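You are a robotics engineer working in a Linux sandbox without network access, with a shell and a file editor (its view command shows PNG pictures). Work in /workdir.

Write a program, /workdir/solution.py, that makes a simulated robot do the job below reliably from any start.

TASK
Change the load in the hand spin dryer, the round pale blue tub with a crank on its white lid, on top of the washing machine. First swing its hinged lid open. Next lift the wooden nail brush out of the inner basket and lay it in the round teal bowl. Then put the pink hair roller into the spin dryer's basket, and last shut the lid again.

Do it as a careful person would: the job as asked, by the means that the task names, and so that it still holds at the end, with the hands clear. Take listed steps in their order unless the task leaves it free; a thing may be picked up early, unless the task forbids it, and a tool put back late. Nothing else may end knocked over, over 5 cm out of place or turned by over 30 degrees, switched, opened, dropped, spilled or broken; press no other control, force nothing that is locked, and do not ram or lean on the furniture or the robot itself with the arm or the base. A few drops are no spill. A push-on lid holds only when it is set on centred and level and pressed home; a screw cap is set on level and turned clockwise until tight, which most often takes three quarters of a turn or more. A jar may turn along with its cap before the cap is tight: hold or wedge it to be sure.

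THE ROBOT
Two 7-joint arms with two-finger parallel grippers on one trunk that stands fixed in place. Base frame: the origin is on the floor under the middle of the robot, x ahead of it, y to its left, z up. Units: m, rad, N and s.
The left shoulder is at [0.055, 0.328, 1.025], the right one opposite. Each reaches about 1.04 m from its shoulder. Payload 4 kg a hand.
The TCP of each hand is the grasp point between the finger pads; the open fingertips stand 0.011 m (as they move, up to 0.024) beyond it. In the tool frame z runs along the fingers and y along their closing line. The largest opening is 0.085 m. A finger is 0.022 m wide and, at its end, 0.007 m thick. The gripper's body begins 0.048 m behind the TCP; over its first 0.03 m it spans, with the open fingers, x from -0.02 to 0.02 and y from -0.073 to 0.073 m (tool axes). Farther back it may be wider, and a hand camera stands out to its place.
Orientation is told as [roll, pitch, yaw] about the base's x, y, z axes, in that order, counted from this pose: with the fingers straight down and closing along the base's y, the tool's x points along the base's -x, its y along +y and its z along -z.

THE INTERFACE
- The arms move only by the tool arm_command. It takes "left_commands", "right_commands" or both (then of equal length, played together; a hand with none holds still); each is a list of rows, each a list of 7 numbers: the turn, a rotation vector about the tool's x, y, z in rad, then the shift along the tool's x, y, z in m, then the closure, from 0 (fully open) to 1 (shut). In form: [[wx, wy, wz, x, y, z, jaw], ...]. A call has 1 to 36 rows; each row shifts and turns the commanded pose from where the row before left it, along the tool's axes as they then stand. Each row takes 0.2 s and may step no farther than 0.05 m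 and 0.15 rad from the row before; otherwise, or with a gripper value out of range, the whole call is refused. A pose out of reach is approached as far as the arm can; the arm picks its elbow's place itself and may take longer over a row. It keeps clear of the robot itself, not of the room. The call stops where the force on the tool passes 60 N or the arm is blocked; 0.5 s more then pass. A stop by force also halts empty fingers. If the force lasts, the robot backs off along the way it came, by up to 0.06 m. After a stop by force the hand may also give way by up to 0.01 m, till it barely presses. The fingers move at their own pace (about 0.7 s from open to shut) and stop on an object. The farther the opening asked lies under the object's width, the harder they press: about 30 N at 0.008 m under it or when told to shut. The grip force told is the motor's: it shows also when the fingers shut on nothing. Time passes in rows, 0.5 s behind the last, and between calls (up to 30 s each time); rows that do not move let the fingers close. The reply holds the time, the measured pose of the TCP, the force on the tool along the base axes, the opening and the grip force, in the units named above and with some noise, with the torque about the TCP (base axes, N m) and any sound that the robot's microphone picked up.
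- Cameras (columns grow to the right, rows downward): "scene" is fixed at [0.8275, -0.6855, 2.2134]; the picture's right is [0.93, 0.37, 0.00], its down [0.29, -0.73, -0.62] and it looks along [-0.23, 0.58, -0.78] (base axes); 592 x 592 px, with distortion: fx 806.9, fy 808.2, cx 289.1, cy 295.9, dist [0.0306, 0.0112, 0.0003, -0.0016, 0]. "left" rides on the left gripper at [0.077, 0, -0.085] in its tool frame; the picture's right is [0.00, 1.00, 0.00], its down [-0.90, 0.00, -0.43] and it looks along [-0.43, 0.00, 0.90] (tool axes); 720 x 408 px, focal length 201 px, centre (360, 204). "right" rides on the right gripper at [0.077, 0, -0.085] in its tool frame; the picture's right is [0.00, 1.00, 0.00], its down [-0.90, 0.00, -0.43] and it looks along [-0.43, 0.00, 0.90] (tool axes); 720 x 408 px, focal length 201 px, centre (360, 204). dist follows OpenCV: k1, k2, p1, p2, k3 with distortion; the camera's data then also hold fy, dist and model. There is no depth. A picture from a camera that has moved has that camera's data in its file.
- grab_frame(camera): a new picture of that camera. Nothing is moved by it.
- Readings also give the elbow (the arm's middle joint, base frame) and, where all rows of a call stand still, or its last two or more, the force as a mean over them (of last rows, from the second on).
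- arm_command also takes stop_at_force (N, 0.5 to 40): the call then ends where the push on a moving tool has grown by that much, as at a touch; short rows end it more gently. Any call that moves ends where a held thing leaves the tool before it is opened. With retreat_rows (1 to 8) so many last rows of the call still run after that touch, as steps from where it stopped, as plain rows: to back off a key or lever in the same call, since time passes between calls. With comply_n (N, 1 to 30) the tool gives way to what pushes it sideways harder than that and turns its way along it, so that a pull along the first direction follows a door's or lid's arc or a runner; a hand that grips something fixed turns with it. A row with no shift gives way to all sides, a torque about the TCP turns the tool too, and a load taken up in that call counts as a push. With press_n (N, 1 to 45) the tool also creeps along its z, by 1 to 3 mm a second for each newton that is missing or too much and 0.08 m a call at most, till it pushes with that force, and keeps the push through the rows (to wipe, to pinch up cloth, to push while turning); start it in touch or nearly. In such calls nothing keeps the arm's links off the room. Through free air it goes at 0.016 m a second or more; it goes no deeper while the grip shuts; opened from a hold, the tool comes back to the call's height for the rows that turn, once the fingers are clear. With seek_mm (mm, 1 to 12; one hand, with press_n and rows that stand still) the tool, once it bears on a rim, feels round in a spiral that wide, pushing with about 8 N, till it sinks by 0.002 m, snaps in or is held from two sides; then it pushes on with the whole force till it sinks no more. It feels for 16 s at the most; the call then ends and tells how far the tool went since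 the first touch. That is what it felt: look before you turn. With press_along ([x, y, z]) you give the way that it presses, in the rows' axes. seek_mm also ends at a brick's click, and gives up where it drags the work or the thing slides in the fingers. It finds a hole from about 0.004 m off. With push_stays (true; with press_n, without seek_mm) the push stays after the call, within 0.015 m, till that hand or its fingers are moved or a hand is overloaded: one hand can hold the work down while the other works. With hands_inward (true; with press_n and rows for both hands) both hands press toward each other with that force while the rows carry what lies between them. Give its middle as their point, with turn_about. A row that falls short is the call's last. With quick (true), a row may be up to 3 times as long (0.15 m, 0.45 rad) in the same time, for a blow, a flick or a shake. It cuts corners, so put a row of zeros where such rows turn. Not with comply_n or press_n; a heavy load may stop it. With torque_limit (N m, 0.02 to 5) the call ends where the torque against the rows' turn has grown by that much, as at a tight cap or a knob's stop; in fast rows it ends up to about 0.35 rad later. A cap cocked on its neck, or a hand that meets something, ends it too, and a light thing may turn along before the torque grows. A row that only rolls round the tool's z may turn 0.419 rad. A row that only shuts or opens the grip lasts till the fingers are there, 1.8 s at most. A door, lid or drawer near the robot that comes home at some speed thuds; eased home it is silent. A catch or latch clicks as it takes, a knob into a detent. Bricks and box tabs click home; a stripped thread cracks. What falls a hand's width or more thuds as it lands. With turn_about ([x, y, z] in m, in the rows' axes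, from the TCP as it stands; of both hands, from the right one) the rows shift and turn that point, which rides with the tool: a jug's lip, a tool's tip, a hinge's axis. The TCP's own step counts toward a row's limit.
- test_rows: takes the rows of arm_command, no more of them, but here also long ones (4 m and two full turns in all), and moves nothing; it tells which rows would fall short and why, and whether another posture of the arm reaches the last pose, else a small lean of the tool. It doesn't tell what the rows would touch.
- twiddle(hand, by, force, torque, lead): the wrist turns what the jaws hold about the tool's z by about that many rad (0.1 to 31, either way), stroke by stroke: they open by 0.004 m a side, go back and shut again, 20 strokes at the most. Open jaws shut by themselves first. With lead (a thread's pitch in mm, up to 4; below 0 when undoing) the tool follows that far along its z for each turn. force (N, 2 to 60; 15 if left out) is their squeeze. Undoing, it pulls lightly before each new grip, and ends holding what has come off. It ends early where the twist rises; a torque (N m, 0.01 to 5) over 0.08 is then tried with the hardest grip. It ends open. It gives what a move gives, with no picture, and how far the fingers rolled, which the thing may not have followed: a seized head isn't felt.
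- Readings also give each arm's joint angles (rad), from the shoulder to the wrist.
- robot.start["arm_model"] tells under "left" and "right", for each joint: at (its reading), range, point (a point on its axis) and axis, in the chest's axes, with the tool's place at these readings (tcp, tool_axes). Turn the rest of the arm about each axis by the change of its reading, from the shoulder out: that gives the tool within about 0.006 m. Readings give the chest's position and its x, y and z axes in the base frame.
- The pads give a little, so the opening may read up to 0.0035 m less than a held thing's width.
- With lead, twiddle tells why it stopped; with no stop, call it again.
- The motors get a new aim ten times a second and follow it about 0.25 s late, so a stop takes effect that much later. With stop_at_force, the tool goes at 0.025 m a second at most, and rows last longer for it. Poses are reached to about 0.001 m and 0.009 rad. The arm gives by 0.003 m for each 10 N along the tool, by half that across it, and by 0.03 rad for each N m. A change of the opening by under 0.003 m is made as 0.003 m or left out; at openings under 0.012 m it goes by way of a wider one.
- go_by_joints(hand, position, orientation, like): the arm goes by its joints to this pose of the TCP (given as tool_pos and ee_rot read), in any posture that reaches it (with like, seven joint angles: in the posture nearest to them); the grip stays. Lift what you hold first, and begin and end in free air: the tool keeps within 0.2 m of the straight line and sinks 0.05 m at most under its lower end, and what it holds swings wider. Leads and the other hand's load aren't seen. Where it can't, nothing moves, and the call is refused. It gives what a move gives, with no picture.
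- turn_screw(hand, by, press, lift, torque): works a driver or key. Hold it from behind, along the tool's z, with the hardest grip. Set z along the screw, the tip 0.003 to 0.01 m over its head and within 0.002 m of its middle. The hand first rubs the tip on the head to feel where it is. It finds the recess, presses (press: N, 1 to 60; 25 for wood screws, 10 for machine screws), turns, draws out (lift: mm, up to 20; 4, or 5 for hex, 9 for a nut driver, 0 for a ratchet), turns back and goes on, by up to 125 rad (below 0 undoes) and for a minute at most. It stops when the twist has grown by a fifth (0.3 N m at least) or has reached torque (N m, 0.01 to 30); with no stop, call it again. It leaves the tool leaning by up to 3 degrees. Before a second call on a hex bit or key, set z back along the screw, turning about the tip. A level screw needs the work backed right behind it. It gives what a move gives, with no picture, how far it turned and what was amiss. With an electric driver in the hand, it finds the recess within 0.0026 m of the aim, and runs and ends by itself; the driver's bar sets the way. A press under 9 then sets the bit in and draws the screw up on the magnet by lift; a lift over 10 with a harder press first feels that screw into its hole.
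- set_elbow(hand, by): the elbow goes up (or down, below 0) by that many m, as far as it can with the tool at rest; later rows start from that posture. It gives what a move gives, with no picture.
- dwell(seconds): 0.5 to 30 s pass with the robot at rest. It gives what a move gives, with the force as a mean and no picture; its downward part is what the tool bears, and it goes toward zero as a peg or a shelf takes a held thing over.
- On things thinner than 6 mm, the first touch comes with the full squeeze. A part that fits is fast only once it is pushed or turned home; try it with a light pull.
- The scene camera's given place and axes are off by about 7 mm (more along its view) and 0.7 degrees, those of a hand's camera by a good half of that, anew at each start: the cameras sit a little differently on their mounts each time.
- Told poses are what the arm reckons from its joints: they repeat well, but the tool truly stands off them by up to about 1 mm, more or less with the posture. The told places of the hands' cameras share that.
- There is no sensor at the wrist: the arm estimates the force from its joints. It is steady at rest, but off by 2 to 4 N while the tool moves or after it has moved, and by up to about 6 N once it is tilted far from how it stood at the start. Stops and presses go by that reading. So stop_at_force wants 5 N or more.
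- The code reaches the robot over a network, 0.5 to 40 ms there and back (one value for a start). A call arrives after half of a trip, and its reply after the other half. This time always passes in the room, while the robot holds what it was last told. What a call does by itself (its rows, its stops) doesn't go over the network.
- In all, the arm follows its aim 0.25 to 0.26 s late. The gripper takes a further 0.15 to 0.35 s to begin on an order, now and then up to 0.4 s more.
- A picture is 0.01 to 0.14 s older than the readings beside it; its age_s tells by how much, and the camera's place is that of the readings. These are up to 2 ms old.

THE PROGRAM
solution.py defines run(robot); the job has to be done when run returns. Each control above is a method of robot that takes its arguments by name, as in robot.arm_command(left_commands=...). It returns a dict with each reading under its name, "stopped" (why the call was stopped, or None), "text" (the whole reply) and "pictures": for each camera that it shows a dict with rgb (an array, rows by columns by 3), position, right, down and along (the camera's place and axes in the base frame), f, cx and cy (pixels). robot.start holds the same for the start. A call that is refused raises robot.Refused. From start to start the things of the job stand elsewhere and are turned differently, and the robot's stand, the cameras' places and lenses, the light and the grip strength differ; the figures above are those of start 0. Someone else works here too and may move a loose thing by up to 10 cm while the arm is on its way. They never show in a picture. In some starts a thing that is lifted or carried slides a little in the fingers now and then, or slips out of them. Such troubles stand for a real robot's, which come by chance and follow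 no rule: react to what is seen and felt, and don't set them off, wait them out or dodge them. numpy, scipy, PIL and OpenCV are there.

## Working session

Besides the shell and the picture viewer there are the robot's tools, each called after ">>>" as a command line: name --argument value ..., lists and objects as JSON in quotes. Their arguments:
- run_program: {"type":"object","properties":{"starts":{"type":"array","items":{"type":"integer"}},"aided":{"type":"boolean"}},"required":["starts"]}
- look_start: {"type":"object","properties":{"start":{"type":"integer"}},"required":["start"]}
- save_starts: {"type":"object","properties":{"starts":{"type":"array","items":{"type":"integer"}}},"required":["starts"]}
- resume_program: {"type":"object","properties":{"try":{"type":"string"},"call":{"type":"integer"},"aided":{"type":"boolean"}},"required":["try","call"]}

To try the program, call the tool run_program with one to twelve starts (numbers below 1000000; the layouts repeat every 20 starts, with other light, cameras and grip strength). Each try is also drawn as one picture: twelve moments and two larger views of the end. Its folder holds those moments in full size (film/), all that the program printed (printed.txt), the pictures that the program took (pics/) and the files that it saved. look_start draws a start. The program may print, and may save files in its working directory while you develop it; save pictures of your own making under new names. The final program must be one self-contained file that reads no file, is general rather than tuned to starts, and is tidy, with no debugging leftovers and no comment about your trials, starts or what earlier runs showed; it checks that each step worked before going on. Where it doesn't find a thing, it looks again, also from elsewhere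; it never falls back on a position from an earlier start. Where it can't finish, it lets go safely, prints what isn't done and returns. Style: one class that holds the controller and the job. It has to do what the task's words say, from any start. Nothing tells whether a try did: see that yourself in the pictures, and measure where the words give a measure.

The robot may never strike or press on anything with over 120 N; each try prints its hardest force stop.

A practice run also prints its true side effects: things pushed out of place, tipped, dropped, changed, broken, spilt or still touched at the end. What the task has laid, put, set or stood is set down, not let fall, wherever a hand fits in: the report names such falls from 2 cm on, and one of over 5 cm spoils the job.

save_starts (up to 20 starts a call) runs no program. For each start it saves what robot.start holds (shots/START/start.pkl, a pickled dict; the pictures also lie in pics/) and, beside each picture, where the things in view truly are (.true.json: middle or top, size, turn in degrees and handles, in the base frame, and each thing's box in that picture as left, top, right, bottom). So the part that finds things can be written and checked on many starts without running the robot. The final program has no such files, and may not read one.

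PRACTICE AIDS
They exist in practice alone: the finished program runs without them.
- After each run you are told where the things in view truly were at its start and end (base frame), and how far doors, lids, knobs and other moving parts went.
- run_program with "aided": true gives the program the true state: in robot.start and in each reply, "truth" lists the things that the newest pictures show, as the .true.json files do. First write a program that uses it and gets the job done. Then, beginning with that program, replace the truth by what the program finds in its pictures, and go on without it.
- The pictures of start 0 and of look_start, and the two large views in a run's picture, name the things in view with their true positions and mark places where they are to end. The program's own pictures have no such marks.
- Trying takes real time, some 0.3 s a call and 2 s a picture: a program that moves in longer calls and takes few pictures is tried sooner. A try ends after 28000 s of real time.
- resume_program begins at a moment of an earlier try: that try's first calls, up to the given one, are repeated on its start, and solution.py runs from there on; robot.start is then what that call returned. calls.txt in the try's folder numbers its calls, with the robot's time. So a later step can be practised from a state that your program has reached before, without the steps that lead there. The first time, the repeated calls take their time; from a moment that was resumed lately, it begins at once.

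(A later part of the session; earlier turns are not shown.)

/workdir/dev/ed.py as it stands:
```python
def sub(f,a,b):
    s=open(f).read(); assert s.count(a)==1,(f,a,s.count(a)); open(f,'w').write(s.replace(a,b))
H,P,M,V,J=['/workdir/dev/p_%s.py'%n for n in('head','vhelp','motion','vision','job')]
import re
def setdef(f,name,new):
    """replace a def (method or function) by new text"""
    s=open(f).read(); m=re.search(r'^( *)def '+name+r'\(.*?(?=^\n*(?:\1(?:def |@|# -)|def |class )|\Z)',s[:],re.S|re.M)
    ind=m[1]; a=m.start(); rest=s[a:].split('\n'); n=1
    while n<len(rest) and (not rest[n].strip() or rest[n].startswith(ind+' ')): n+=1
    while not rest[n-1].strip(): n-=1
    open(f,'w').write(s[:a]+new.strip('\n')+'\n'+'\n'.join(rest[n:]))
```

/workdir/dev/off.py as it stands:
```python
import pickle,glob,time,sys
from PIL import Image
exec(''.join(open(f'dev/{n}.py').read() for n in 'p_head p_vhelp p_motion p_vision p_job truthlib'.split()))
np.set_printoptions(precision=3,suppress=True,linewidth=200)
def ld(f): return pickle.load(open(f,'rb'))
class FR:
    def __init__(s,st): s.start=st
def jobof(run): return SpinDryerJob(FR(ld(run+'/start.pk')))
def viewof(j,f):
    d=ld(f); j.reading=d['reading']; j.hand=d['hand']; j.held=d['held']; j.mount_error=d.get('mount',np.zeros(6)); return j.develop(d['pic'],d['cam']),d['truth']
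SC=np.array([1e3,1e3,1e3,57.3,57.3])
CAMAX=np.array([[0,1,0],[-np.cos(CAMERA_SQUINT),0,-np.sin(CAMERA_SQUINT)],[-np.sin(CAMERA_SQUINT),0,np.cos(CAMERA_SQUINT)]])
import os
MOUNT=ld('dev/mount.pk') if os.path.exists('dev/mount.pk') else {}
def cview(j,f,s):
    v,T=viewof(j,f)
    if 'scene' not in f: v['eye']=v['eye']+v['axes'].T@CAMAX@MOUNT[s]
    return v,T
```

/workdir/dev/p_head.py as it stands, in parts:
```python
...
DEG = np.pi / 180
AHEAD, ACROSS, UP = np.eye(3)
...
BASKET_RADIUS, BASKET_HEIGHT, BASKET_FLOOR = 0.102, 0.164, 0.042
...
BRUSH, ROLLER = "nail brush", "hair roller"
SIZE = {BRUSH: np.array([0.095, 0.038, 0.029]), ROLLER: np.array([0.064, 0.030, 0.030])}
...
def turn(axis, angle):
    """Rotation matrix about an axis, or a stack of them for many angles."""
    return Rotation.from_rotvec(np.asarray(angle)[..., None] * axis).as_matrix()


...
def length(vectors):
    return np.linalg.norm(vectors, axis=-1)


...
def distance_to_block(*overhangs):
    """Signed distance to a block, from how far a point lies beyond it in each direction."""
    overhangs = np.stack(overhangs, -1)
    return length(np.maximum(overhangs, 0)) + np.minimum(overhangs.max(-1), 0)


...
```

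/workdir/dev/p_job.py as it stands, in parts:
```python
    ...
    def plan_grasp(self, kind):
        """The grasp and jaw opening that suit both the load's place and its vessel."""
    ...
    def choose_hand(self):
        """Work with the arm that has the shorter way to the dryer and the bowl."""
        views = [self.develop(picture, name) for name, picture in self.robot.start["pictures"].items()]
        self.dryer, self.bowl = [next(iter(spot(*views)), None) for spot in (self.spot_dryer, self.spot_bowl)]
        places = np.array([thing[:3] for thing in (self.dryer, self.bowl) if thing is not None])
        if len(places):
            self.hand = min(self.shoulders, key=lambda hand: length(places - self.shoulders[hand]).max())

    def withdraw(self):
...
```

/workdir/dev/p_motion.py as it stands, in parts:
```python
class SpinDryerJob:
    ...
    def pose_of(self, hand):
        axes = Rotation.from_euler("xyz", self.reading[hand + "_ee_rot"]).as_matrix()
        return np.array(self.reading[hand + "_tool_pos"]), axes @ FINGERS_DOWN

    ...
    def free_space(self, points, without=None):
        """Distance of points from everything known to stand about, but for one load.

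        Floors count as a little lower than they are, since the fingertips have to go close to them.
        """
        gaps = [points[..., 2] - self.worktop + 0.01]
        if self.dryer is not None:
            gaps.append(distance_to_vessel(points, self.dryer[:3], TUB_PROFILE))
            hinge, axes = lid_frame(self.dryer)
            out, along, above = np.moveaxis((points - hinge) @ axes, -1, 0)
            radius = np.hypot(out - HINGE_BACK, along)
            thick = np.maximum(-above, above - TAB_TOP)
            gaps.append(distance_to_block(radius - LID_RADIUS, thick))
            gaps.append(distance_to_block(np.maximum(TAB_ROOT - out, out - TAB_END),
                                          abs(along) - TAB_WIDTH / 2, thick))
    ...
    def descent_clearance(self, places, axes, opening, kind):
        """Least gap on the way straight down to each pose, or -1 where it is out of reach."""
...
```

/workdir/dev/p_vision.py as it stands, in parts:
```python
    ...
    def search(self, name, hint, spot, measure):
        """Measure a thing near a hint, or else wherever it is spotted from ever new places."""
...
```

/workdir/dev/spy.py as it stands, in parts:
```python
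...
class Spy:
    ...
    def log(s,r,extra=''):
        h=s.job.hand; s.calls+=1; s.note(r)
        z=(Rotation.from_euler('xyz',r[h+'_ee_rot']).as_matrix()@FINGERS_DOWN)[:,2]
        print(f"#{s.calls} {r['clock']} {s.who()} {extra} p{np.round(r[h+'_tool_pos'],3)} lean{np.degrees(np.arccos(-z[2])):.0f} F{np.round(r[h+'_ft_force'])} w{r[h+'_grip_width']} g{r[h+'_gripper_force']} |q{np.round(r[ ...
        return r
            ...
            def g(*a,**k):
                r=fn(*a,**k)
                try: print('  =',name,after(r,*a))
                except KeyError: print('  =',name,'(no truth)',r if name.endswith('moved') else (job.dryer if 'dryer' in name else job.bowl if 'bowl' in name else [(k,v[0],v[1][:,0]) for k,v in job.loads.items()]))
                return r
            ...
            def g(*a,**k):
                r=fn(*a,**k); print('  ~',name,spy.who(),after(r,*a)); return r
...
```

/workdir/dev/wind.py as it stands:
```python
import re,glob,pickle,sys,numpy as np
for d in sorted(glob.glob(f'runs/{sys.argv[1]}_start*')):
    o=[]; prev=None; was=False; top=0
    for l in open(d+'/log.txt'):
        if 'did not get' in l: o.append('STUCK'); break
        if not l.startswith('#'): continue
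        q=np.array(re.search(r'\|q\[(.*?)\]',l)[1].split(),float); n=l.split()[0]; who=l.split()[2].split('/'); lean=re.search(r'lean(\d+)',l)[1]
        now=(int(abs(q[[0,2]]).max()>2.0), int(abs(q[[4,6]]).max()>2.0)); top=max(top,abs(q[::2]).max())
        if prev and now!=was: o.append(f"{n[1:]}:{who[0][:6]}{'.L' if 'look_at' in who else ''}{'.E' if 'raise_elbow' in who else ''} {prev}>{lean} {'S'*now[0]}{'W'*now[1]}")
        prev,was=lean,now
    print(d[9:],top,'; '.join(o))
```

>>> run_program --starts '[60,61,62,63,65,68]' --aided true

```text
start 60: the program ran to its end; ended at 279 s after 134 calls; force stops 0; side effects: none; picture: runs/018_start60/film.png
truly, at the start (base frame, m): hand spin dryer lid middle [0.742, 0.341, 1.019], turned to -0.0 degrees (shut 0.0, open 100.0); mixing bowl middle [0.564, 0.051, 0.871], turned 3.0 degrees; hair roller middle [0.563, 0.305, 0.873], turned 104.0 degrees; spin dryer crank middle [0.708, 0.339, 1.043], turned to 0.0 degrees (shut 0.0, open 360.0); face cloth middle [0.68, -0.362, 0.846], its own corners [[0.631, -0.476, 0.844], [0.635, -0.475, 0.85], [0.626, -0.256, 0.849], [0.621, -0.256, 0.844]], 53% lying open; washing machine soap drawer middle [0.573, 0.309, 0.76], slid to 0.0 (shut 0.0, open 0.2); tumble dryer program dial middle [0.504, -0.507, 0.767], turned to -0.0 degrees (shut 0.0, open 315.0); tumble dryer water tank middle [0.577, -0.319, 0.759], slid to 0.0 (shut 0.0, open 0.2); washing machine program dial middle [0.491, 0.123, 0.767], turned to -0.0 degrees (shut 0.0, open 315.0); hand spin dryer middle [0.743, 0.341, 0.926], turned -87.0 degrees
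truly, at the end (base frame, m): hand spin dryer lid middle [0.739, 0.341, 1.019], turned to -0.0 degrees (shut 0.0, open 100.0); nail brush middle [0.563, 0.053, 0.86], turned -29.0 degrees; mixing bowl middle [0.564, 0.051, 0.871], turned 3.0 degrees; spin dryer crank middle [0.704, 0.34, 1.043], turned to -0.0 degrees (shut 0.0, open 360.0); face cloth middle [0.68, -0.362, 0.846], its own corners [[0.631, -0.476, 0.844], [0.635, -0.475, 0.85], [0.626, -0.256, 0.849], [0.621, -0.256, 0.844]], 53% lying open; tumble dryer program dial middle [0.504, -0.507, 0.767], turned to -0.0 degrees (shut 0.0, open 315.0); tumble dryer water tank middle [0.577, -0.319, 0.759], slid to 0.0 (shut 0.0, open 0.2); hand spin dryer middle [0.739, 0.341, 0.926], turned -88.0 degrees; laundry capsule middle [0.674, 0.097, 0.855], turned -87.0 degrees
truly, parts that move: hand spin dryer lid turns from 0 (shut) to 100 (open) degrees: -0 at the start, -0 to 93.9 on the way, -0 at the end; spin dryer crank turns from 0 (shut) to 360 (open) degrees: 0 at the start, 0 to 0 on the way, -0 at the end; washing machine soap drawer slides from 0 (shut) to 200 (open) mm: 0 at the start, 0 to 0 on the way, 0 at the end; tumble dryer program dial turns from 0 (shut) to 315 (open) degrees: -0 at the start, -0 to -0 on the way, -0 at the end; tumble dryer water tank slides from 0 (shut) to 200 (open) mm: 0 at the start, 0 to 0 on the way, 0 at the end; washing machine program dial turns from 0 (shut) to 315 (open) degrees: -0 at the start, -0 to -0 on the way, -0 at the end; spin dryer basket turns from 0 (shut) to 360 (open) degrees: -0 at the start, -0 to -0 on the way, -0 at the end; spin dryer basket turns from 0 (shut) to 360 (open) degrees: -0 at the start, -0 to 0.7 on the way, 0.6 at the end

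start 61: the program ran to its end; ended at 270 s after 137 calls; force stops 0; side effects: none; picture: runs/018_start61/film.png
truly, at the start (base frame, m): hand spin dryer lid middle [0.761, 0.207, 1.03], turned to -0.0 degrees (shut 0.0, open 100.0); mixing bowl middle [0.556, -0.064, 0.882], turned -3.0 degrees; hair roller middle [0.53, 0.286, 0.884], turned 63.0 degrees; spin dryer crank middle [0.726, 0.209, 1.054], turned to 0.0 degrees (shut 0.0, open 360.0); face cloth middle [0.634, -0.418, 0.858], its own corners [[0.574, -0.526, 0.855], [0.578, -0.526, 0.862], [0.59, -0.306, 0.861], [0.586, -0.307, 0.855]], 53% lying open; tumble dryer water tank middle [0.536, -0.365, 0.77], slid to 0.0 (shut 0.0, open 0.2); tumble dryer program dial middle [0.445, -0.544, 0.778], turned to -0.0 degrees (shut 0.0, open 315.0); washing machine soap drawer middle [0.593, 0.26, 0.772], slid to 0.0 (shut 0.0, open 0.2); washing machine program dial middle [0.493, 0.084, 0.778], turned to -0.0 degrees (shut 0.0, open 315.0)
truly, at the end (base frame, m): hand spin dryer lid middle [0.756, 0.209, 1.03], turned to -0.0 degrees (shut 0.0, open 100.0); nail brush middle [0.555, -0.061, 0.871], turned -38.0 degrees; mixing bowl middle [0.556, -0.064, 0.882], turned -3.0 degrees; spin dryer crank middle [0.721, 0.211, 1.054], turned to -0.0 degrees (shut 0.0, open 360.0); face cloth middle [0.634, -0.418, 0.858], its own corners [[0.574, -0.526, 0.855], [0.578, -0.526, 0.862], [0.59, -0.306, 0.861], [0.586, -0.307, 0.855]], 53% lying open; tumble dryer water tank middle [0.536, -0.365, 0.77], slid to 0.0 (shut 0.0, open 0.2); tumble dryer program dial middle [0.445, -0.544, 0.778], turned to -0.0 degrees (shut 0.0, open 315.0); hand spin dryer middle [0.756, 0.209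, 0.937], turned -92.0 degrees
truly, parts that move: hand spin dryer lid turns from 0 (shut) to 100 (open) degrees: -0 at the start, -0 to 94.2 on the way, -0 at the end; spin dryer crank turns from 0 (shut) to 360 (open) degrees: 0 at the start, 0 to 0 on the way, -0 at the end; tumble dryer water tank slides from 0 (shut) to 200 (open) mm: 0 at the start, 0 to 0 on the way, 0 at the end; tumble dryer program dial turns from 0 (shut) to 315 (open) degrees: -0 at the start, -0 to -0 on the way, -0 at the end; washing machine soap drawer slides from 0 (shut) to 200 (open) mm: 0 at the start, 0 to 0 on the way, 0 at the end; washing machine program dial turns from 0 (shut) to 315 (open) degrees: -0 at the start, -0 to -0 on the way, -0 at the end; spin dryer basket turns from 0 (shut) to 360 (open) degrees: -0 at the start, -2.6 to -0 on the way, -2.6 at the end; spin dryer basket turns from 0 (shut) to 360 (open) degrees: -0 at the start, -2.2 to -0 on the way, -2.1 at the end

start 62: the program ran to its end; ended at 381 s after 202 calls; force stops 0; side effects: none; picture: runs/018_start62/film.png
truly, at the start (base frame, m): hand spin dryer lid middle [0.787, -0.006, 1.019], turned to -0.0 degrees (shut 0.0, open 100.0); mixing bowl middle [0.564, -0.262, 0.871], turned -7.0 degrees; hair roller middle [0.557, 0.012, 0.873], turned -3.0 degrees; laundry capsule middle [0.673, -0.295, 0.855], turned -97.0 degrees; laundry capsule middle [0.68, -0.235, 0.855], turned -97.0 degrees; laundry capsule tub middle [0.699, -0.268, 0.866], turned -97.0 degrees; laundry capsule middle [0.719, -0.3, 0.855], turned -97.0 degrees; face cloth middle [0.629, -0.518, 0.846], its own corners [[0.561, -0.623, 0.844], [0.566, -0.623, 0.85], [0.593, -0.404, 0.849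], [0.589, -0.404, 0.844]], 53% lying open; laundry capsule middle [0.726, -0.241, 0.855], turned -97.0 degrees; washing machine start button middle [0.502, -0.267, 0.751], slid to -0.0 (shut 0.0, open 0.002); tumble dryer water tank middle [0.535, -0.459, 0.759], slid to 0.0 (shut 0.0, open 0.2); spin dryer crank middle [0.753, -0.002, 1.043], turned to 0.0 degrees (shut 0.0, open 360.0)
truly, at the end (base frame, m): hand spin dryer lid middle [0.785, -0.006, 1.019], turned to -0.0 degrees (shut 0.0, open 100.0); nail brush middle [0.561, -0.263, 0.86], turned -49.0 degrees; mixing bowl middle [0.564, -0.262, 0.871], turned -7.0 degrees; laundry capsule middle [0.673, -0.295, 0.855], turned -97.0 degrees; laundry capsule middle [0.68, -0.235, 0.855], turned -97.0 degrees; laundry capsule tub middle [0.699, -0.268, 0.866], turned -97.0 degrees; laundry capsule middle [0.719, -0.3, 0.855], turned -97.0 degrees; face cloth middle [0.629, -0.518, 0.846], its own corners [[0.561, -0.623, 0.844], [0.566, -0.623, 0.85], [0.593, -0.404, 0.849], [0.589, -0.404, 0.844]], 53% lying open; laundry capsule middle [0.726, -0.241, 0.855], turned -97.0 degrees; tumble dryer water tank middle [0.535, -0.459, 0.759], slid to 0.0 (shut 0.0, open 0.2); spin dryer crank middle [0.751, -0.001, 1.043], turned to 0.0 degrees (shut 0.0, open 360.0)
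truly, parts that move: hand spin dryer lid turns from 0 (shut) to 100 (open) degrees: -0 at the start, -0 to 94 on the way, -0 at the end; washing machine start button slides from 0 (shut) to 2 (open) mm: -0 at the start, -0 to -0 on the way, -0 at the end; tumble dryer water tank slides from 0 (shut) to 200 (open) mm: 0 at the start, 0 to 0 on the way, 0 at the end; spin dryer crank turns from 0 (shut) to 360 (open) degrees: 0 at the start, 0 to 0 on the way, 0 at the end; washing machine program dial turns from 0 (shut) to 315 (open) degrees: -0 at the start, -0 to -0 on the way, -0 at the end; washing machine soap drawer slides from 0 (shut) to 200 (open) mm: 0 at the start, 0 to 0 on the way, 0 at the end; spin dryer basket turns from 0 (shut) to 360 (open) degrees: -0 at the start, -0 to -0 on the way, -0 at the end; spin dryer basket turns from 0 (shut) to 360 (open) degrees: -0 at the start, -0 to 1.1 on the way, 0.8 at the end
Trying again: the nail brush has moved.
Trying again: the hair roller slipped out of the fingers.
Trying again: the hair roller slipped out of the fingers.
Trying again: the hair roller slipped out of the fingers.

start 63: the program ran to its end; ended at 268 s after 134 calls; force stops 0; side effects: none; picture: runs/018_start63/film.png
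truly, at the start (base frame, m): hand spin dryer lid middle [0.778, 0.192, 1.022], turned to -0.0 degrees (shut 0.0, open 100.0); mixing bowl middle [0.587, -0.088, 0.874], turned 0.0 degrees; hair roller middle [0.627, 0.178, 0.876], turned 20.0 degrees; spin dryer crank middle [0.744, 0.192, 1.046], turned to 0.0 degrees (shut 0.0, open 360.0); washing machine start button middle [0.526, -0.206, 0.754], slid to -0.0 (shut 0.0, open 0.002); tumble dryer water tank middle [0.581, -0.392, 0.762], slid to 0.0 (shut 0.0, open 0.2); face cloth middle [0.682, -0.44, 0.849], its own corners [[0.627, -0.551, 0.847], [0.631, -0.551, 0.853], [0.632, -0.331, 0.852], [0.628, -0.331, 0.847]], 53% lying open; washing machine soap drawer middle [0.608, 0.235, 0.763], slid to 0.0 (shut 0.0, open 0.2); tumble dryer program dial middle [0.499, -0.576, 0.77], turned to -0.0 degrees (shut 0.0, open 315.0)
truly, at the end (base frame, m): hand spin dryer lid middle [0.774, 0.195, 1.022], turned to -0.0 degrees (shut 0.0, open 100.0); nail brush middle [0.585, -0.088, 0.863], turned -38.0 degrees; mixing bowl middle [0.587, -0.089, 0.874], turned 0.0 degrees; spin dryer crank middle [0.74, 0.196, 1.046], turned to -0.0 degrees (shut 0.0, open 360.0); washing machine start button middle [0.526, -0.206, 0.754], slid to -0.0 (shut 0.0, open 0.002); tumble dryer water tank middle [0.581, -0.392, 0.762], slid to 0.0 (shut 0.0, open 0.2); face cloth middle [0.682, -0.44, 0.849], its own corners [[0.627, -0.551, 0.847], [0.631, -0.551, 0.853], [0.632, -0.331, 0.852], [0.628, -0.331, 0.847]], 53% lying open; hand spin dryer middle [0.775, 0.195, 0.929], turned -90.0 degrees; tumble dryer program dial middle [0.499, -0.576, 0.77], turned to -0.0 degrees (shut 0.0, open 315.0)
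truly, parts that move: hand spin dryer lid turns from 0 (shut) to 100 (open) degrees: -0 at the start, -0 to 94 on the way, -0 at the end; spin dryer crank turns from 0 (shut) to 360 (open) degrees: 0 at the start, 0 to 0 on the way, -0 at the end; washing machine start button slides from 0 (shut) to 2 (open) mm: -0 at the start, -0 to -0 on the way, -0 at the end; tumble dryer water tank slides from 0 (shut) to 200 (open) mm: 0 at the start, 0 to 0 on the way, 0 at the end; washing machine soap drawer slides from 0 (shut) to 200 (open) mm: 0 at the start, 0 to 0 on the way, 0 at the end; tumble dryer program dial turns from 0 (shut) to 315 (open) degrees: -0 at the start, -0 to -0 on the way, -0 at the end; washing machine program dial turns from 0 (shut) to 315 (open) degrees: -0 at the start, -0 to -0 on the way, -0 at the end; washing machine power button slides from 0 (shut) to 2 (open) mm: -0 at the start, -0 to -0 on the way, -0 at the end

start 65: the program ran to its end; ended at 259 s after 134 calls; force stops 0; side effects: none; picture: runs/018_start65/film.png
truly, at the start (base frame, m): hand spin dryer lid middle [0.772, 0.244, 1.033], turned to -0.0 degrees (shut 0.0, open 100.0); mixing bowl middle [0.574, -0.033, 0.886], turned -1.0 degrees; hair roller middle [0.645, 0.08, 0.887], turned -62.0 degrees; spin dryer crank middle [0.737, 0.244, 1.058], turned to 0.0 degrees (shut 0.0, open 360.0); face cloth middle [0.662, -0.419, 0.861], its own corners [[0.604, -0.53, 0.859], [0.608, -0.529, 0.865], [0.614, -0.309, 0.864], [0.61, -0.31, 0.858]], 53% lying open; tumble dryer water tank middle [0.561, -0.369, 0.774], slid to 0.0 (shut 0.0, open 0.2); tumble dryer program dial middle [0.476, -0.551, 0.782], turned to -0.0 degrees (shut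 0.0, open 315.0); washing machine soap drawer middle [0.601, 0.257, 0.775], slid to 0.0 (shut 0.0, open 0.2)
truly, at the end (base frame, m): hand spin dryer lid middle [0.769, 0.243, 1.033], turned to -0.0 degrees (shut 0.0, open 100.0); nail brush middle [0.571, -0.03, 0.875], turned -35.0 degrees; mixing bowl middle [0.574, -0.033, 0.886], turned -1.0 degrees; spin dryer crank middle [0.734, 0.244, 1.058], turned to -0.0 degrees (shut 0.0, open 360.0); face cloth middle [0.662, -0.419, 0.861], its own corners [[0.604, -0.53, 0.859], [0.608, -0.529, 0.865], [0.614, -0.309, 0.864], [0.61, -0.31, 0.858]], 53% lying open; tumble dryer water tank middle [0.561, -0.369, 0.774], slid to 0.0 (shut 0.0, open 0.2); tumble dryer program dial middle [0.476, -0.551, 0.782], turned to -0.0 degrees (shut 0.0, open 315.0); hand spin dryer middle [0.769, 0.243, 0.94], turned -91.0 degrees
truly, parts that move: hand spin dryer lid turns from 0 (shut) to 100 (open) degrees: -0 at the start, -0 to 93.7 on the way, -0 at the end; spin dryer crank turns from 0 (shut) to 360 (open) degrees: 0 at the start, 0 to 0 on the way, -0 at the end; tumble dryer water tank slides from 0 (shut) to 200 (open) mm: 0 at the start, 0 to 0 on the way, 0 at the end; tumble dryer program dial turns from 0 (shut) to 315 (open) degrees: -0 at the start, -0 to -0 on the way, -0 at the end; washing machine soap drawer slides from 0 (shut) to 200 (open) mm: 0 at the start, 0 to 0 on the way, 0 at the end; washing machine program dial turns from 0 (shut) to 315 (open) degrees: -0 at the start, -0 to -0 on the way, -0 at the end; spin dryer basket turns from 0 (shut) to 360 (open) degrees: -0 at the start, -0.3 to -0 on the way, -0.3 at the end; spin dryer basket turns from 0 (shut) to 360 (open) degrees: -0 at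 the start, -0.3 to -0 on the way, -0.3 at the end

start 68: the program ran to its end; ended at 324 s after 167 calls; force stops 0; side effects: none; picture: runs/018_start68/film.png
truly, at the start (base frame, m): hand spin dryer lid middle [0.901, 0.216, 1.028], turned to -0.0 degrees (shut 0.0, open 100.0); mixing bowl middle [0.681, -0.088, 0.881], turned -140.0 degrees; hair roller middle [0.671, 0.048, 0.882], turned 153.0 degrees; tumble dryer program dial middle [0.556, -0.519, 0.777], turned to -0.0 degrees (shut 0.0, open 315.0); washing machine soap drawer middle [0.623, 0.296, 0.77], slid to 0.0 (shut 0.0, open 0.2); tumble dryer water tank middle [0.629, -0.332, 0.769], slid to 0.0 (shut 0.0, open 0.2)
truly, at the end (base frame, m): hand spin dryer lid middle [0.898, 0.216, 1.028], turned to -0.0 degrees (shut 0.0, open 100.0); nail brush middle [0.685, -0.089, 0.87], turned 29.0 degrees; mixing bowl middle [0.681, -0.088, 0.881], turned -140.0 degrees; spin dryer crank middle [0.863, 0.214, 1.053], turned to 0.0 degrees (shut 0.0, open 360.0); tumble dryer program dial middle [0.556, -0.519, 0.777], turned to -0.0 degrees (shut 0.0, open 315.0); tumble dryer water tank middle [0.629, -0.332, 0.769], slid to 0.0 (shut 0.0, open 0.2)
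truly, parts that move: hand spin dryer lid turns from 0 (shut) to 100 (open) degrees: -0 at the start, -0 to 94.5 on the way, -0 at the end; tumble dryer program dial turns from 0 (shut) to 315 (open) degrees: -0 at the start, -0 to -0 on the way, -0 at the end; washing machine soap drawer slides from 0 (shut) to 200 (open) mm: 0 at the start, 0 to 0 on the way, 0 at the end; tumble dryer water tank slides from 0 (shut) to 200 (open) mm: 0 at the start, 0 to 0 on the way, 0 at the end; spin dryer crank turns from 0 (shut) to 360 (open) degrees: 0 at the start, 0 to 0 on the way, 0 at the end; washing machine program dial turns from 0 (shut) to 315 (open) degrees: -0 at the start, -0 to -0 on the way, -0 at the end; spin dryer basket turns from 0 (shut) to 360 (open) degrees: -0 at the start, -1.6 to -0 on the way, -1.5 at the end; spin dryer basket turns from 0 (shut) to 360 (open) degrees: -0 at the start, -1.5 to -0 on the way, -1.5 at the end
Trying again: the nail brush has moved.
Trying again: the nail brush has moved.
```

```bash
cd /workdir && python dev/rep.py 018; python dev/wind.py 018; awk '/Done: lay/,/Done: put/' runs/018_start62/log.txt | grep -v -E 'look_|~ drift|fit_dryer' | sed -E 's/\|q.*\|//; s/ D\[[^]]*\] [0-9.]+//; s/ N\[[^]]*\]//; s/ B\[[^]]*\]//' | cut -c1-220
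```

```text
018_start60 t279.4 ez1.30 q2>0.1 elb0 F5 D3 B0 | 2.7 1.5 3.1 0.5 0.9 | 0.7 0.4 0.5 | 0.5 1.0 0.5 | gaps[14, 24]
018_start61 t270.3 ez1.25 q2>-0.2 elb1 F6 D5 B0 | 2.4 2.1 3.6 0.8 2.3 | 1.9 0.5 3.6 | 0.6 1.0 4.1 | gaps[17, 30]
018_start62 t380.8 ez1.02 q2>0.2 elb1 F8 D3 B0 | 2.0 1.6 1.5 1.1 1.1 | 1.1 3.7 0.5 | 0.9 2.4 1.5 | gaps[15, -4, 28, 13, 17, 17]
      #92 179.8 set_down/descend/travel n26 heard=thud LEFT
      #107 202.3 pick_up/rise/shift n8 STOP stopped in row 7 (left hand): the held thing left the tool; the commanded  LEFT
      #123 226.6 pick_up/rise/shift n8 STOP stopped in row 8 (left hand): the held thing left the tool; the commanded  LEFT
018_start63 t268.4 ez1.21 q2>0.2 elb0 F7 D4 B1 | 1.1 1.7 3.6 0.7 0.7 | 0.9 0.5 1.5 | 1.7 1.3 1.5 | gaps[19, 12]
018_start65 t259.5 ez1.23 q2>0.1 elb0 F4 D3 B0 | 2.2 2.1 2.8 0.7 0.6 | 1.6 0.7 1.5 | 1.0 0.4 2.0 | gaps[16, 13]
018_start68 t323.7 ez1.10 q2>0.2 elb3 F6 D3 B0 | 3.2 0.9 1.3 0.3 1.2 | 1.7 0.7 0.6 | 0.8 2.3 0.6 | gaps[1, 0, 1, 28]
start60 2.7 10:open_l.L 41>75 W; 14:open_l 90>119 
start61 2.2 67:find_l 15>45 W; 70:pick_u 45>10 
start62 2.3 74:look_d 15>45 S; 77:find_l 45>90 SW; 78:find_l 90>38 
start63 1.7 
start65 1.7 
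start68 1.6 
Done: lay the nail brush in the bowl.
  ~ fit_load find_load (array([0.5565, 0.0135, 0.8762]), array([ 0.02, -0.06,  1.  ]), np.float64(-0.0), np.float64(0.69))
  = find_load ('hair roller', 'err', array([-0.5,  1.5, -0.5]), array([ 0., -0.,  1.]), array([0., 0., 1.]))
  = plan_grasp (array([0.0002, 0.004 , 0.0089]), array([-0.02, -0.5 , -0.87]), np.float64(0.055999999999999994), 'gap', array([0.0285]))
#83 164.8 pick_up/set_jaws n1 p[0.558 0.126 0.96 ] lean45 F[ 2. -1.  2.] w0.0563 g0.2  R[0.557 0.012 0.873] 
#84 166.5 pick_up/descend/travel n5 p[0.556 0.017 0.951] lean30 F[1. 1. 1.] w0.0563 g0.1  R[0.557 0.012 0.873] 
#86 168.8 pick_up/descend n6 p[0.556 0.018 0.921] lean30 F[ 0. -0.  2.] w0.0563 g0.1  R[0.557 0.012 0.873] 
#88 171.5 pick_up/descend n8 p[0.557 0.018 0.881] lean30 F[ 1. -1.  3.] w0.0563 g0.1  R[0.557 0.012 0.873] 
#90 173.3 pick_up/set_jaws n1 p[0.557 0.018 0.882] lean30 F[ 1. -1.  3.] w0.0319 g29.4  R[0.557 0.012 0.873] 
#91 175.2 pick_up/rise/shift n7 p[0.557 0.018 0.965] lean30 F[ 0. -1.  2.] w0.0316 g28.5  R[0.557 0.013 0.956] 
#92 179.8 set_down/descend/travel n26 p[ 0.69  -0.017  1.08 ] lean30 F[-1. -1.  2.] w0.0185 g0.1  R[0.617 -0.071 0.854]t90 STOP stopped in row 20 (left hand): the held thing left the tool; the commanded pose is now the m
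Trying again: the hair roller slipped out of the fingers.
#93 180.9 recover/let_go/set_jaws n1 p[ 0.69  -0.018  1.08 ] lean30 F[ 1. -0.  1.] w0.0325 g0.0  R[0.617 -0.071 0.854]t90 
  ~ fit_load find_load (array([ 0.6169, -0.0722,  0.859 ]), array([-0.09,  0.99,  0.04]), np.float64(1.0), np.float64(0.69))
  = find_load ('hair roller', 'err', array([-0.1, -1.2,  1.5]), array([-0.09,  1.  ,  0.  ]), array([-0.99, -0.1 ,  0.  ]))
  = plan_grasp (array([-0.0006, -0.0166,  0.0181]), array([ 0.18, -0.05, -0.98]), np.float64(0.055999999999999994), 'gap', array([0.0129]))
#99 190.9 pick_up/set_jaws n1 p[ 0.574 -0.043  0.974] lean15 F[0. 0. 1.] w0.056 g0.2  R[0.617 -0.071 0.854]t90 
#100 193.4 pick_up/descend/travel n9 p[ 0.616 -0.09   0.944] lean11 F[-1. -1.  0.] w0.056 g0.0  R[0.617 -0.071 0.854]t90 
#102 195.9 pick_up/descend n7 p[ 0.617 -0.088  0.914] lean11 F[-1.  1.  2.] w0.056 g0.0  R[0.617 -0.071 0.854]t90 
#104 198.7 pick_up/descend n9 p[ 0.616 -0.089  0.872] lean11 F[-0. -0.  1.] w0.056 g0.0  R[0.617 -0.071 0.854]t90 
#106 200.7 pick_up/set_jaws n1 p[ 0.616 -0.089  0.873] lean11 F[-0. -0.  1.] w0.0316 g29.3  R[0.618 -0.071 0.855]t90 
#107 202.3 pick_up/rise/shift n8 p[ 0.615 -0.089  0.944] lean11 F[-1.  0.  1.] w0.0179 g0.1  R[0.586 -0.059 0.854]t90 STOP stopped in row 7 (left hand): the held thing left the tool; the commanded pose is now the measure
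Trying again: the hair roller slipped out of the fingers.
#108 203.5 recover/let_go/set_jaws n1 p[ 0.615 -0.089  0.944] lean11 F[-0. -0.  1.] w0.0319 g0.0  R[0.586 -0.059 0.854]t90 
#109 204.6 recover/let_go/rise/shift n2 p[ 0.615 -0.089  0.966] lean11 F[0. 0. 1.] w0.0319 g0.2  R[0.586 -0.059 0.854]t90 
  ~ fit_load find_load (array([ 0.5862, -0.0592,  0.8542]), array([-0.24,  0.97,  0.03]), np.float64(1.0), np.float64(0.59))
  = find_load ('hair roller', 'err', array([ 0.2, -0.2,  1.5]), array([-0.24,  0.97,  0.  ]), array([0.97, 0.22, 0.  ]))
  = plan_grasp (array([-0.0006,  0.0024,  0.0143]), array([ 0.05, -0.2 , -0.98]), np.float64(0.055999999999999994), 'gap', array([0.0172]))
#115 214.4 pick_up/set_jaws n1 p[ 0.474 -0.056  0.966] lean25 F[-0. -0.  2.] w0.056 g0.1  R[0.586 -0.059 0.854]t90 
#116 217.6 pick_up/descend/travel n13 p[ 0.585 -0.057  0.939] lean12 F[-0.  2.  2.] w0.056 g0.0  R[0.586 -0.059 0.854]t90 
#118 219.9 pick_up/descend n6 p[ 0.586 -0.056  0.909] lean12 F[2. 0. 3.] w0.056 g0.0  R[0.586 -0.059 0.854]t90 
#120 222.6 pick_up/descend n8 p[ 0.586 -0.057  0.869] lean12 F[0. 0. 2.] w0.056 g0.1  R[0.586 -0.059 0.854]t90 
#122 224.4 pick_up/set_jaws n1 p[ 0.586 -0.058  0.87 ] lean12 F[0. 0. 2.] w0.0319 g29.5  R[0.586 -0.059 0.854]t90 
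#123 226.6 pick_up/rise/shift n8 p[ 0.586 -0.058  0.965] lean12 F[ 1. -1.  2.] w0.0179 g0.1  R[0.572 0.074 0.855]t90 STOP stopped in row 8 (left hand): the held thing left the tool; the commanded pose is now the measured
Trying again: the hair roller slipped out of the fingers.
#124 227.7 recover/let_go/set_jaws n1 p[ 0.586 -0.057  0.965] lean12 F[ 1. -1.  2.] w0.0319 g0.1  R[0.573 0.074 0.854]t90 
#125 228.5 recover/let_go/rise/shift n1 p[ 0.586 -0.057  0.965] lean12 F[ 1. -1.  2.] w0.0319 g0.0  R[0.573 0.074 0.854]t90 
  ~ fit_load find_load (array([0.5734, 0.0737, 0.8534]), array([-0.43,  0.9 , -0.04]), np.float64(1.0), np.float64(1.87))
  ~ fit_load find_load (array([0.5721, 0.0727, 0.8542]), array([-0.46,  0.88, -0.09]), np.float64(1.0), np.float64(1.88))
  = find_load ('hair roller', 'err', array([-0.9, -1.3,  1.5]), array([-0.46,  0.89, -0.  ]), array([0.89, 0.45, 0.  ]))
  = plan_grasp (array([-0.0012,  0.0022,  0.0143]), array([ 0.1 , -0.18, -0.98]), np.float64(0.055999999999999994), 'gap', array([0.0172]))
#133 241.4 pick_up/set_jaws n1 p[0.574 0.188 0.961] lean45 F[ 1. -1.  3.] w0.056 g0.1  R[0.573 0.074 0.854]t90 
#134 243.4 pick_up/descend/travel/mind_posture raise_elbow p[0.574 0.188 0.961] lean45 F[ 2. -0.  1.] w0.056 g0.1  R[0.573 0.074 0.854]t90 
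#135 245.8 pick_up/descend/travel n8 p[0.571 0.075 0.939] lean12 F[-0. -1.  2.] w0.056 g0.2  R[0.573 0.074 0.854]t90 
#137 248.1 pick_up/descend n6 p[0.571 0.075 0.909] lean12 F[0. 0. 1.] w0.056 g0.1  R[0.573 0.074 0.854]t90 
#139 250.8 pick_up/descend n8 p[0.572 0.076 0.87 ] lean12 F[ 0. -0.  2.] w0.056 g0.1  R[0.573 0.074 0.854]t90 
#141 252.6 pick_up/set_jaws n1 p[0.572 0.076 0.871] lean12 F[ 0. -1.  2.] w0.0319 g29.1  R[0.572 0.074 0.854]t90 
#142 254.8 pick_up/rise/shift n8 p[0.571 0.075 0.966] lean12 F[-0.  0.  0.] w0.0319 g28.9  R[0.572 0.074 0.947]t97 
#143 260.4 set_down/descend/travel n24 p[ 0.826 -0.026  1.081] lean36 F[-0.  0.  1.] w0.0319 g28.6  R[0.834 -0.03 1.065]t122 
#145 264.0 set_down/descend n13 p[ 0.826 -0.025  1.022] lean32 F[-1.  0.  1.] w0.0319 g28.7  R[0.834 -0.029 1.005]t118 
#147 268.5 set_down/descend n16 p[ 0.826 -0.026  0.945] lean29 F[ 0. -1.  2.] w0.0319 g28.8  R[0.832 -0.029 0.927]t115 
#149 273.1 set_down/lower_to_touch n24 p[ 0.826 -0.026  0.926] lean29 F[ 0. -1.  2.] w0.0319 g29.0  R[0.833 -0.029 0.909]t115 STOP stopped in row 18 (left hand): the force on the tool changed by as much as was asked; the
#150 274.2 set_down/lower_to_touch/let_go/set_jaws n1 p[ 0.826 -0.026  0.926] lean29 F[ 0. -1.  1.] w0.0456 g0.1  R[0.83 -0.028 0.896]t90 
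#151 277.4 set_down/lower_to_touch/let_go/rise/shift n13 p[ 0.825 -0.026  1.075] lean36 F[ 0. -1.  2.] w0.0456 g0.1  R[0.83 -0.028 0.896]t90 
  ~ fit_load  (array([ 0.8309, -0.0286,  0.9015]), array([ 0.91, -0.41, -0.05]), np.float64(1.0), np.float64(0.55))
Done: put the hair roller into the basket.
```

```bash
cd /workdir && python - <<'E'
import re,glob,numpy as np
for f in sorted(glob.glob('runs/01[678]*/log.txt')):
    for l in open(f):
        if l.startswith('#'):
            e=np.array(re.search(r' e\[(.*?)\]',l)[1].split(),float)
            if e[2]<1.17: print(f[5:17],re.sub(r' F\[.*\|(q.*)\|.*',r' \1',l.strip())[:200])
E
awk '/Done: open/,/Done: lay/' runs/018_start68/log.txt | grep -v -E 'look_|fit_dryer' | sed -E 's/\|q.*\|//; s/ R\[[^]]*\]//; s/ B\[[^]]*\]//' | cut -c1-200
```

```text
018_start62/ #74 141.1 look_down_on/travel n12 p[ 0.448 -0.264  0.961] lean45 q[ 1.6  1.6  2.3  0.9 -1.5  1.7 -0.8] e[ 0.06 -0.09  1.02]
018_start68/ #61 114.8 find_load/look_down_on/travel n8 p[ 0.715 -0.017  1.011] lean65 q[ 1.1  1.4  1.6  0.6 -0.4  1.4 -1.3] e[ 0.24 -0.04  1.1 ]
018_start68/ #80 145.2 set_down/descend n8 p[ 0.702 -0.078  0.937] lean44 q[ 1.2  1.2  1.2  0.8 -0.5  1.2 -1. ] e[ 0.23 -0.03  1.16]
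018_start68/ #83 150.8 set_down/lower_to_touch n25 p[ 0.703 -0.078  0.902] lean44 q[ 1.2  1.3  1.2  0.8 -0.5  1.1 -1.1] e[ 0.22 -0.04  1.14]
018_start68/ #84 152.1 set_down/lower_to_touch/let_go/set_jaws n1 p[ 0.704 -0.077  0.9  ] lean44 q[ 1.2  1.3  1.2  0.8 -0.5  1.1 -1.1] e[ 0.22 -0.04  1.14]
Done: open the lid.
  = find_bowl ('err', array([1.6, 0.2, 0.6]))
  ~ fit_load find_load (array([0.9038, 0.2173, 0.9068]), array([0.99, 0.1 , 0.05]), np.float64(1.0), np.float64(0.65))
  = find_load ('nail brush', 'err', array([0.8, 1.3, 0.1]), array([0.99, 0.1 , 0.  ]), array([1.  , 0.05, 0.  ]))
  = plan_grasp (array([0.027 , 0.0027, 0.0157]), array([ 0.58,  0.06, -0.81]), np.float64(0.064), 'gap', array([0.0014]))
#33 68.7 pick_up/set_jaws n1 p[0.788 0.333 1.094] lean45 F[ 2.  1. -1.] w0.0644 g0.1  D[0.903 0.217 0.85 ] 94.4 N[0.903 0.216 0.907] 
#34 72.0 pick_up/descend/travel n13 p[0.931 0.219 0.992] lean37 F[ 1.  2. -1.] w0.0644 g0.0  D[0.903 0.217 0.85 ] 94.4 N[0.9 0.188 0.907] 
  ~ drift pick_up/descend/load_moved (array([  0. , -17.5]), array([0.26, 0.73], dtype=float32))
Trying again: the nail brush has moved.
#36 73.9 recover/let_go/set_jaws n1 p[0.931 0.22  0.992] lean37 F[ 1.  2. -2.] w0.0784 g0.1  D[0.903 0.217 0.85 ] 94.4 N[0.898 0.161 0.907] 
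#37 76.0 recover/let_go/rise/shift n8 p[0.931 0.219 1.086] lean43 F[ 0.  1. -2.] w0.0784 g0.0  D[0.903 0.217 0.85 ] 94.4 N[0.898 0.161 0.907] 
  = find_bowl ('err', array([1.6, 0.7, 0.6]))
  ~ fit_load find_load (array([0.8975, 0.1627, 0.9068]), array([1.  , 0.07, 0.04]), np.float64(1.0), np.float64(0.55))
  = find_load ('nail brush', 'err', array([-0.5,  1.7,  0.1]), array([1.  , 0.07, 0.  ]), array([1.  , 0.07, 0.  ]))
  = plan_grasp (array([0.0278, 0.0074, 0.0236]), array([ 0.53, -0.43, -0.73]), np.float64(0.052), 'gap', array([0.0005]))
#46 89.8 pick_up/set_jaws n1 p[0.741 0.278 1.093] lean45 F[2. 1. 1.] w0.0524 g0.0  D[0.903 0.217 0.85 ] 94.4 N[0.898 0.161 0.907] 
#47 93.2 pick_up/descend/travel n13 p[0.925 0.17  1.   ] lean43 F[2. 1. 1.] w0.0524 g0.2  D[0.903 0.217 0.85 ] 94.4 N[0.898 0.161 0.907] 
  ~ drift pick_up/descend/load_moved (array([0., 0.]), array([0.74, 0.74], dtype=float32))
#49 96.0 pick_up/descend n6 p[0.925 0.171 0.972] lean43 F[2. 1. 1.] w0.0524 g0.1  D[0.903 0.217 0.85 ] 94.4 N[0.898 0.161 0.907] 
  ~ drift pick_up/descend/load_moved (array([2.5, 2.5]), array([0.65, 0.68], dtype=float32))
#51 98.8 pick_up/descend n9 p[0.926 0.171 0.929] lean43 F[2. 2. 1.] w0.0524 g0.0  D[0.903 0.217 0.85 ] 94.4 N[0.898 0.161 0.907] 
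  ~ drift pick_up/descend/load_moved (array([-17.5, -92.5]), array([0.22, 0.28], dtype=float32))
Trying again: the nail brush has moved.
#53 100.3 recover/let_go/set_jaws n1 p[0.925 0.171 0.929] lean43 F[2. 2. 1.] w0.0665 g0.2  D[0.903 0.217 0.85 ] 94.4 N[0.898 0.161 0.907] 
#54 103.9 recover/let_go/rise/shift n14 p[0.926 0.17  1.086] lean47 F[ 2.  2. -0.] w0.0665 g0.1  D[0.903 0.217 0.85 ] 94.4 N[0.898 0.161 0.907] 
  = find_bowl ('err', array([1.7, 0.1, 0.6]))
  ~ fit_load find_load (array([0.8982, 0.1633, 0.9071]), array([1.  , 0.08, 0.05]), np.float64(1.0), np.float64(0.62))
  = find_load ('nail brush', 'err', array([0.2, 2.3, 0.1]), array([1.  , 0.07, 0.  ]), array([1.  , 0.07, 0.  ]))
  = plan_grasp (array([0.0277, 0.0076, 0.0236]), array([ 0.53, -0.42, -0.73]), np.float64(0.052), 'gap', array([0.0008]))
#68 122.2 pick_up/set_jaws n1 p[0.782 0.28  1.093] lean45 F[3. 1. 0.] w0.0524 g0.2  D[0.903 0.217 0.85 ] 94.4 N[0.898 0.161 0.907] 
#69 125.0 pick_up/descend/travel n11 p[0.926 0.171 1.002] lean43 F[2. 1. 0.] w0.0524 g0.0  D[0.903 0.217 0.85 ] 94.4 N[0.898 0.161 0.907] 
#70 127.6 pick_up/descend n7 p[0.926 0.172 0.968] lean42 F[1. 2. 0.] w0.0524 g0.1  D[0.903 0.217 0.85 ] 94.4 N[0.898 0.161 0.907] 
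#71 130.5 pick_up/descend n8 p[0.926 0.169 0.932] lean43 F[ 2.  2. -1.] w0.0524 g0.1  D[0.903 0.217 0.85 ] 94.4 N[0.898 0.161 0.907] 
#72 131.8 pick_up/set_jaws n1 p[0.926 0.169 0.934] lean43 F[1. 2. 1.] w0.042 g36.4  D[0.903 0.217 0.85 ] 94.4 N[0.899 0.164 0.907]t2 
#73 134.9 pick_up/rise/shift n13 p[0.926 0.17  1.083] lean47 F[ 3.  1. -1.] w0.0405 g36.5  D[0.903 0.217 0.85 ] 94.4 N[0.903 0.164 1.053]t8 
#74 139.7 set_down/descend/travel n21 p[ 0.702 -0.078  1.013] lean44 F[-0.  2. -1.] w0.0405 g37.2  D[0.903 0.217 0.85 ] 94.4 N[0.685 -0.09 0.98]t14 
  ~ drift set_down/descend/bowl_moved (array([0., 0.]), array([0.57, 0.57], dtype=float32))
#77 141.9 set_down/descend n8 p[ 0.703 -0.078  0.978] lean44 F[ 0.  2. -1.] w0.0405 g37.3  D[0.903 0.217 0.85 ] 94.4 N[0.685 -0.09 0.945]t14 
  ~ drift set_down/descend/bowl_moved (array([0., 0.]), array([0.44, 0.44], dtype=float32))
#80 145.2 set_down/descend n8 p[ 0.702 -0.078  0.937] lean44 F[ 1.  2. -0.] w0.0405 g36.5  D[0.903 0.217 0.85 ] 94.4 N[0.684 -0.089 0.904]t15 
  ~ drift set_down/descend/bowl_moved (array([0., 0.]), array([0.64, 0.64], dtype=float32))
#83 150.8 set_down/lower_to_touch n25 p[ 0.703 -0.078  0.902] lean44 F[0. 2. 3.] w0.0399 g37.0  D[0.903 0.217 0.85 ] 94.4 N[0.684 -0.088 0.873]t12 
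#84 152.1 set_down/lower_to_touch/let_go/set_jaws n1 p[ 0.704 -0.077  0.9  ] lean44 F[ 0.  1. -1.] w0.0544 g0.1  D[0.903 0.217 0.85 ] 94.4 N[0.685 -0.089 0.87] 
#85 154.0 set_down/lower_to_touch/let_go/rise/shift n7 p[ 0.704 -0.077  0.976] lean44 F[ 0.  2. -2.] w0.0544 g0.1  D[0.903 0.217 0.85 ] 94.4 N[0.685 -0.089 0.87] 
  ~ fit_load  (array([ 0.6855, -0.089 ,  0.8681]), array([0.87, 0.49, 0.01]), np.float64(1.0), np.float64(0.31))
Done: lay the nail brush in the bowl.
```

```bash
cd /workdir && python - <<'E'
exec(open('dev/ed.py').read())
sub(M,'''        gaps = [points[..., 2] - self.worktop + 0.01]
''','''        from_idle = points - self.pose_of("right" if self.hand == "left" else "left")[0]
        gaps = [points[..., 2] - self.worktop + 0.01,
                distance_to_block(length(from_idle[..., :2]) - 0.09, -0.02 - from_idle[..., 2])]
''')
sub(J,'''            self.hand = min(self.shoulders, key=lambda hand: length(places - self.shoulders[hand]).max())
''','''            ways = {hand: length(places - shoulder) for hand, shoulder in self.shoulders.items()}
            self.hand = min(ways, key=lambda hand: ways[hand].max() + 0.1 * ways[hand].sum())
''')
E
cat > dev/t19.py <<'E'
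exec(open('/workdir/dev/off.py').read())
for n,d,b in (('017_start49',[0.808,0.175,0.846,-0.05,94*DEG],[0.596,-0.093]),('016_start22',[0.79,-0.006,0.859,-0.12,94*DEG],[0.564,-0.262]),('017_start48',[0.903,0.217,0.857,0.05,94*DEG],[0.681,-0.088]),('017_start48',[0.863,0.217,0.857,0.05,94*DEG],[0.681,-0.088])):
    j=jobof('runs/'+n); j.dryer=np.array(d); j.hand='right' if '22' in n else 'left'; j.bowl=np.array([*b,d[2]])
    print(n,length((j.dryer[:3]-j.shoulder)[:2]))
    for yaw in (0,45,90):
      o=[]
      for a in range(0,360,30):
        ax=turn(UP,d[3]+yaw*DEG); u=turn(UP,a*DEG)@AHEAD
        c=np.array([(x,y,0) for x in(-1,1) for y in(-1,1)])*(SIZE[BRUSH]/2-0.003)@ax.T
        r=max(r for r in np.arange(0,0.08,0.002) if length(c+r*u).max()<0.09)
        j.loads={BRUSH:(j.dryer[:3]+r*u+(BASKET_FLOOR+0.0145)*UP,ax)}
        try:
            (p,x),op=j.plan_grasp(BRUSH); o.append('%4.0f'%(1e3*j.descent_clearance(p[None],x[None],op,BRUSH)[0]))
        except RuntimeError: o.append('   X')
      print(yaw,''.join(o))
E
python dev/t19.py
```

```text
017_start49 0.7585521076366475
0   14  12   7  -4   8  13   8  11   7  -5  10  13
45   10  13   9   4  -7  -7  -3   5   8  13  -3   1
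90   -4   9   9   2  -6   X   X   X  -2  11  16   8
016_start22 0.7931380522960679
0   16  12   3  -3  12   4  -6  -9 -11  -8   4   6
45   12  15   7  10  -0   2   1  -6   4  12   0   3
90   -1  12  12   4  -2   X   X   X -11  -2  13   1
017_start48 0.8452597825520861
0   11   6   1 -11 -10 -11 -12 -12  -7  -5   4   9
45    9  11  -5   X   X   X   X   X -10  -4   3   3
90    X   X   X   X   X   X   X   X   X -12   5   X
017_start48 0.8056252851046818
0   19  13   7  -4  -3  -7  -6  -1   5  -4   6  12
45   11  13   1  -7   X   X   X -10   1   7   5   2
90   -4  10   1  -2   X   X   X   X   X  -2  10  12
```

```bash
cd /workdir && cat dev/x_wall.py; python - <<'E'
import re,glob,numpy as np
for f in sorted(glob.glob('runs/0*/log.txt')):
    t=open(f).read()
    if 'brush has moved' in t or 'slipped' in t or 'roller has moved' in t or 'bowl has moved' in t or 'dryer has moved' in t:
        L=t.splitlines(); N=[]
        for l in L:
            if 'set_jaws' in l and 'pick_up' in l and re.search(r' g[1-4]\d\.',l): break
            m=re.search(r' N\[(.*?)\]',l)
            if m: N.append(np.array(m[1].split(),float))
        print(f[5:17],(N[-1]-N[0]).round(3) if N else '',[l[14:] for l in L if l.startswith('Trying')])
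print(len(glob.glob('runs/0*/log.txt')))
E
```

```text
def run(robot):
    with open('log.txt','w',buffering=1) as f, contextlib.redirect_stdout(f):
        spy=Spy(robot); j=spy.job=SpinDryerJob(spy); j.opening=0.052
        j.snap('scene'); j.dryer=true_dryer(spy.T); j.bowl=true_bowl(spy.T)
        for h in (0.006,0.04):
            j.dryer=true_dryer(spy.T)
            j.set_jaws(0.085)
            c=j.dryer[:3]+(BASKET_FLOOR+h+0.008)*UP
            # fingers closing radially, canted so only the outer fingertip reaches the wall
            ax=turn(AHEAD,20*DEG)@attitude(0,10*DEG)
            tip=ax@np.array([0,-0.0495,0.011])
            p=c+0.07*ACROSS-tip+0.035*UP*(h<0.01)*0
            p[2]=max(p[2],j.worktop+BASKET_FLOOR+0.034)
            j.travel(p+0.12*UP-0.02*ACROSS,ax); j.move([(p,ax)],0.005,stop_at_force=6)
            for r in np.arange(0.080,0.103,0.002):
                j.move([(p+(r-0.07)*ACROSS,ax)],0.002); j.snap('scene')
                t=j.pose[0]+j.pose[1]@np.array([0,-0.0495,0.011]); d=true_dryer(spy.T)
                print('Trying',round(r,3),(t-d[:3]).round(4),(d-j.dryer)[:3].round(4),j.reading['left_ft_force'])
                if length((d-j.dryer)[:2])>0.003: break
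            j.move([(p,ax)])
    for l in open('log.txt'):
        if l.startswith(('Trying','Giving','The hand')): print(l.strip())
008_start2/l [ 0.022 -0.021  0.   ] ['the nail brush has moved.']
011_start2/l [0. 0. 0.] ['the nail brush slipped out of the fingers.', 'the nail brush slipped out of the fingers.']
012_start2/l [0. 0. 0.] ['the nail brush slipped out of the fingers.', 'the hand did not get where it was sent.', 'the hair roller is nowhere to be seen.', 'the hair roller is nowhere to be seen.', 'the hair roller is nowhere to be seen.', 'the hair roller is nowhere to be seen.', 'the hair roller is nowhere to be seen.', 'the hair roller is nowhere to be seen.', 'the hair roller is nowhere to be seen.', 'the hair roller is nowhere to be seen.', 'the hair roller is nowhere to be seen.']
012_start20/ [0.007 0.054 0.   ] ['the nail brush has moved.', 'the hand does not fit round the nail brush.']
014_start22/ [0. 0. 0.] ['the hair roller has moved.', 'the hair roller has moved.']
015_start42/ [0.028 0.011 0.   ] ['the nail brush has moved.', 'the nail brush slipped out of the fingers.']
015_start47/ [-0.014 -0.05   0.   ] ['the nail brush has moved.', 'the hand did not get where it was sent.', 'the hand did not get where it was sent.', 'the hand did not get where it was sent.', 'the hand did not get where it was sent.', 'the hand did not get where it was sent.', 'the hand did not get where it was sent.', 'the hand did not get where it was sent.', 'the hand did not get where it was sent.', 'the hand did not get where it was sent.', 'the hand did not get where it was sent.']
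015_start48/ [0. 0. 0.] ['the nail brush slipped out of the fingers.', 'the hand does not fit round the nail brush.', 'the hand does not fit round the nail brush.', 'the hand does not fit round the nail brush.', 'the hand does not fit round the nail brush.', 'the hand does not fit round the nail brush.', 'the hand does not fit round the nail brush.', 'the hand does not fit round the nail brush.', 'the hand does not fit round the nail brush.']
017_start46/ [-0.017 -0.025  0.   ] ['the nail brush has moved.']
018_start62/ [-0.007 -0.064  0.   ] ['the nail brush has moved.', 'the hair roller slipped out of the fingers.', 'the hair roller slipped out of the fingers.', 'the hair roller slipped out of the fingers.']
018_start68/ [-0.005 -0.055  0.   ] ['the nail brush has moved.', 'the nail brush has moved.']
54
```

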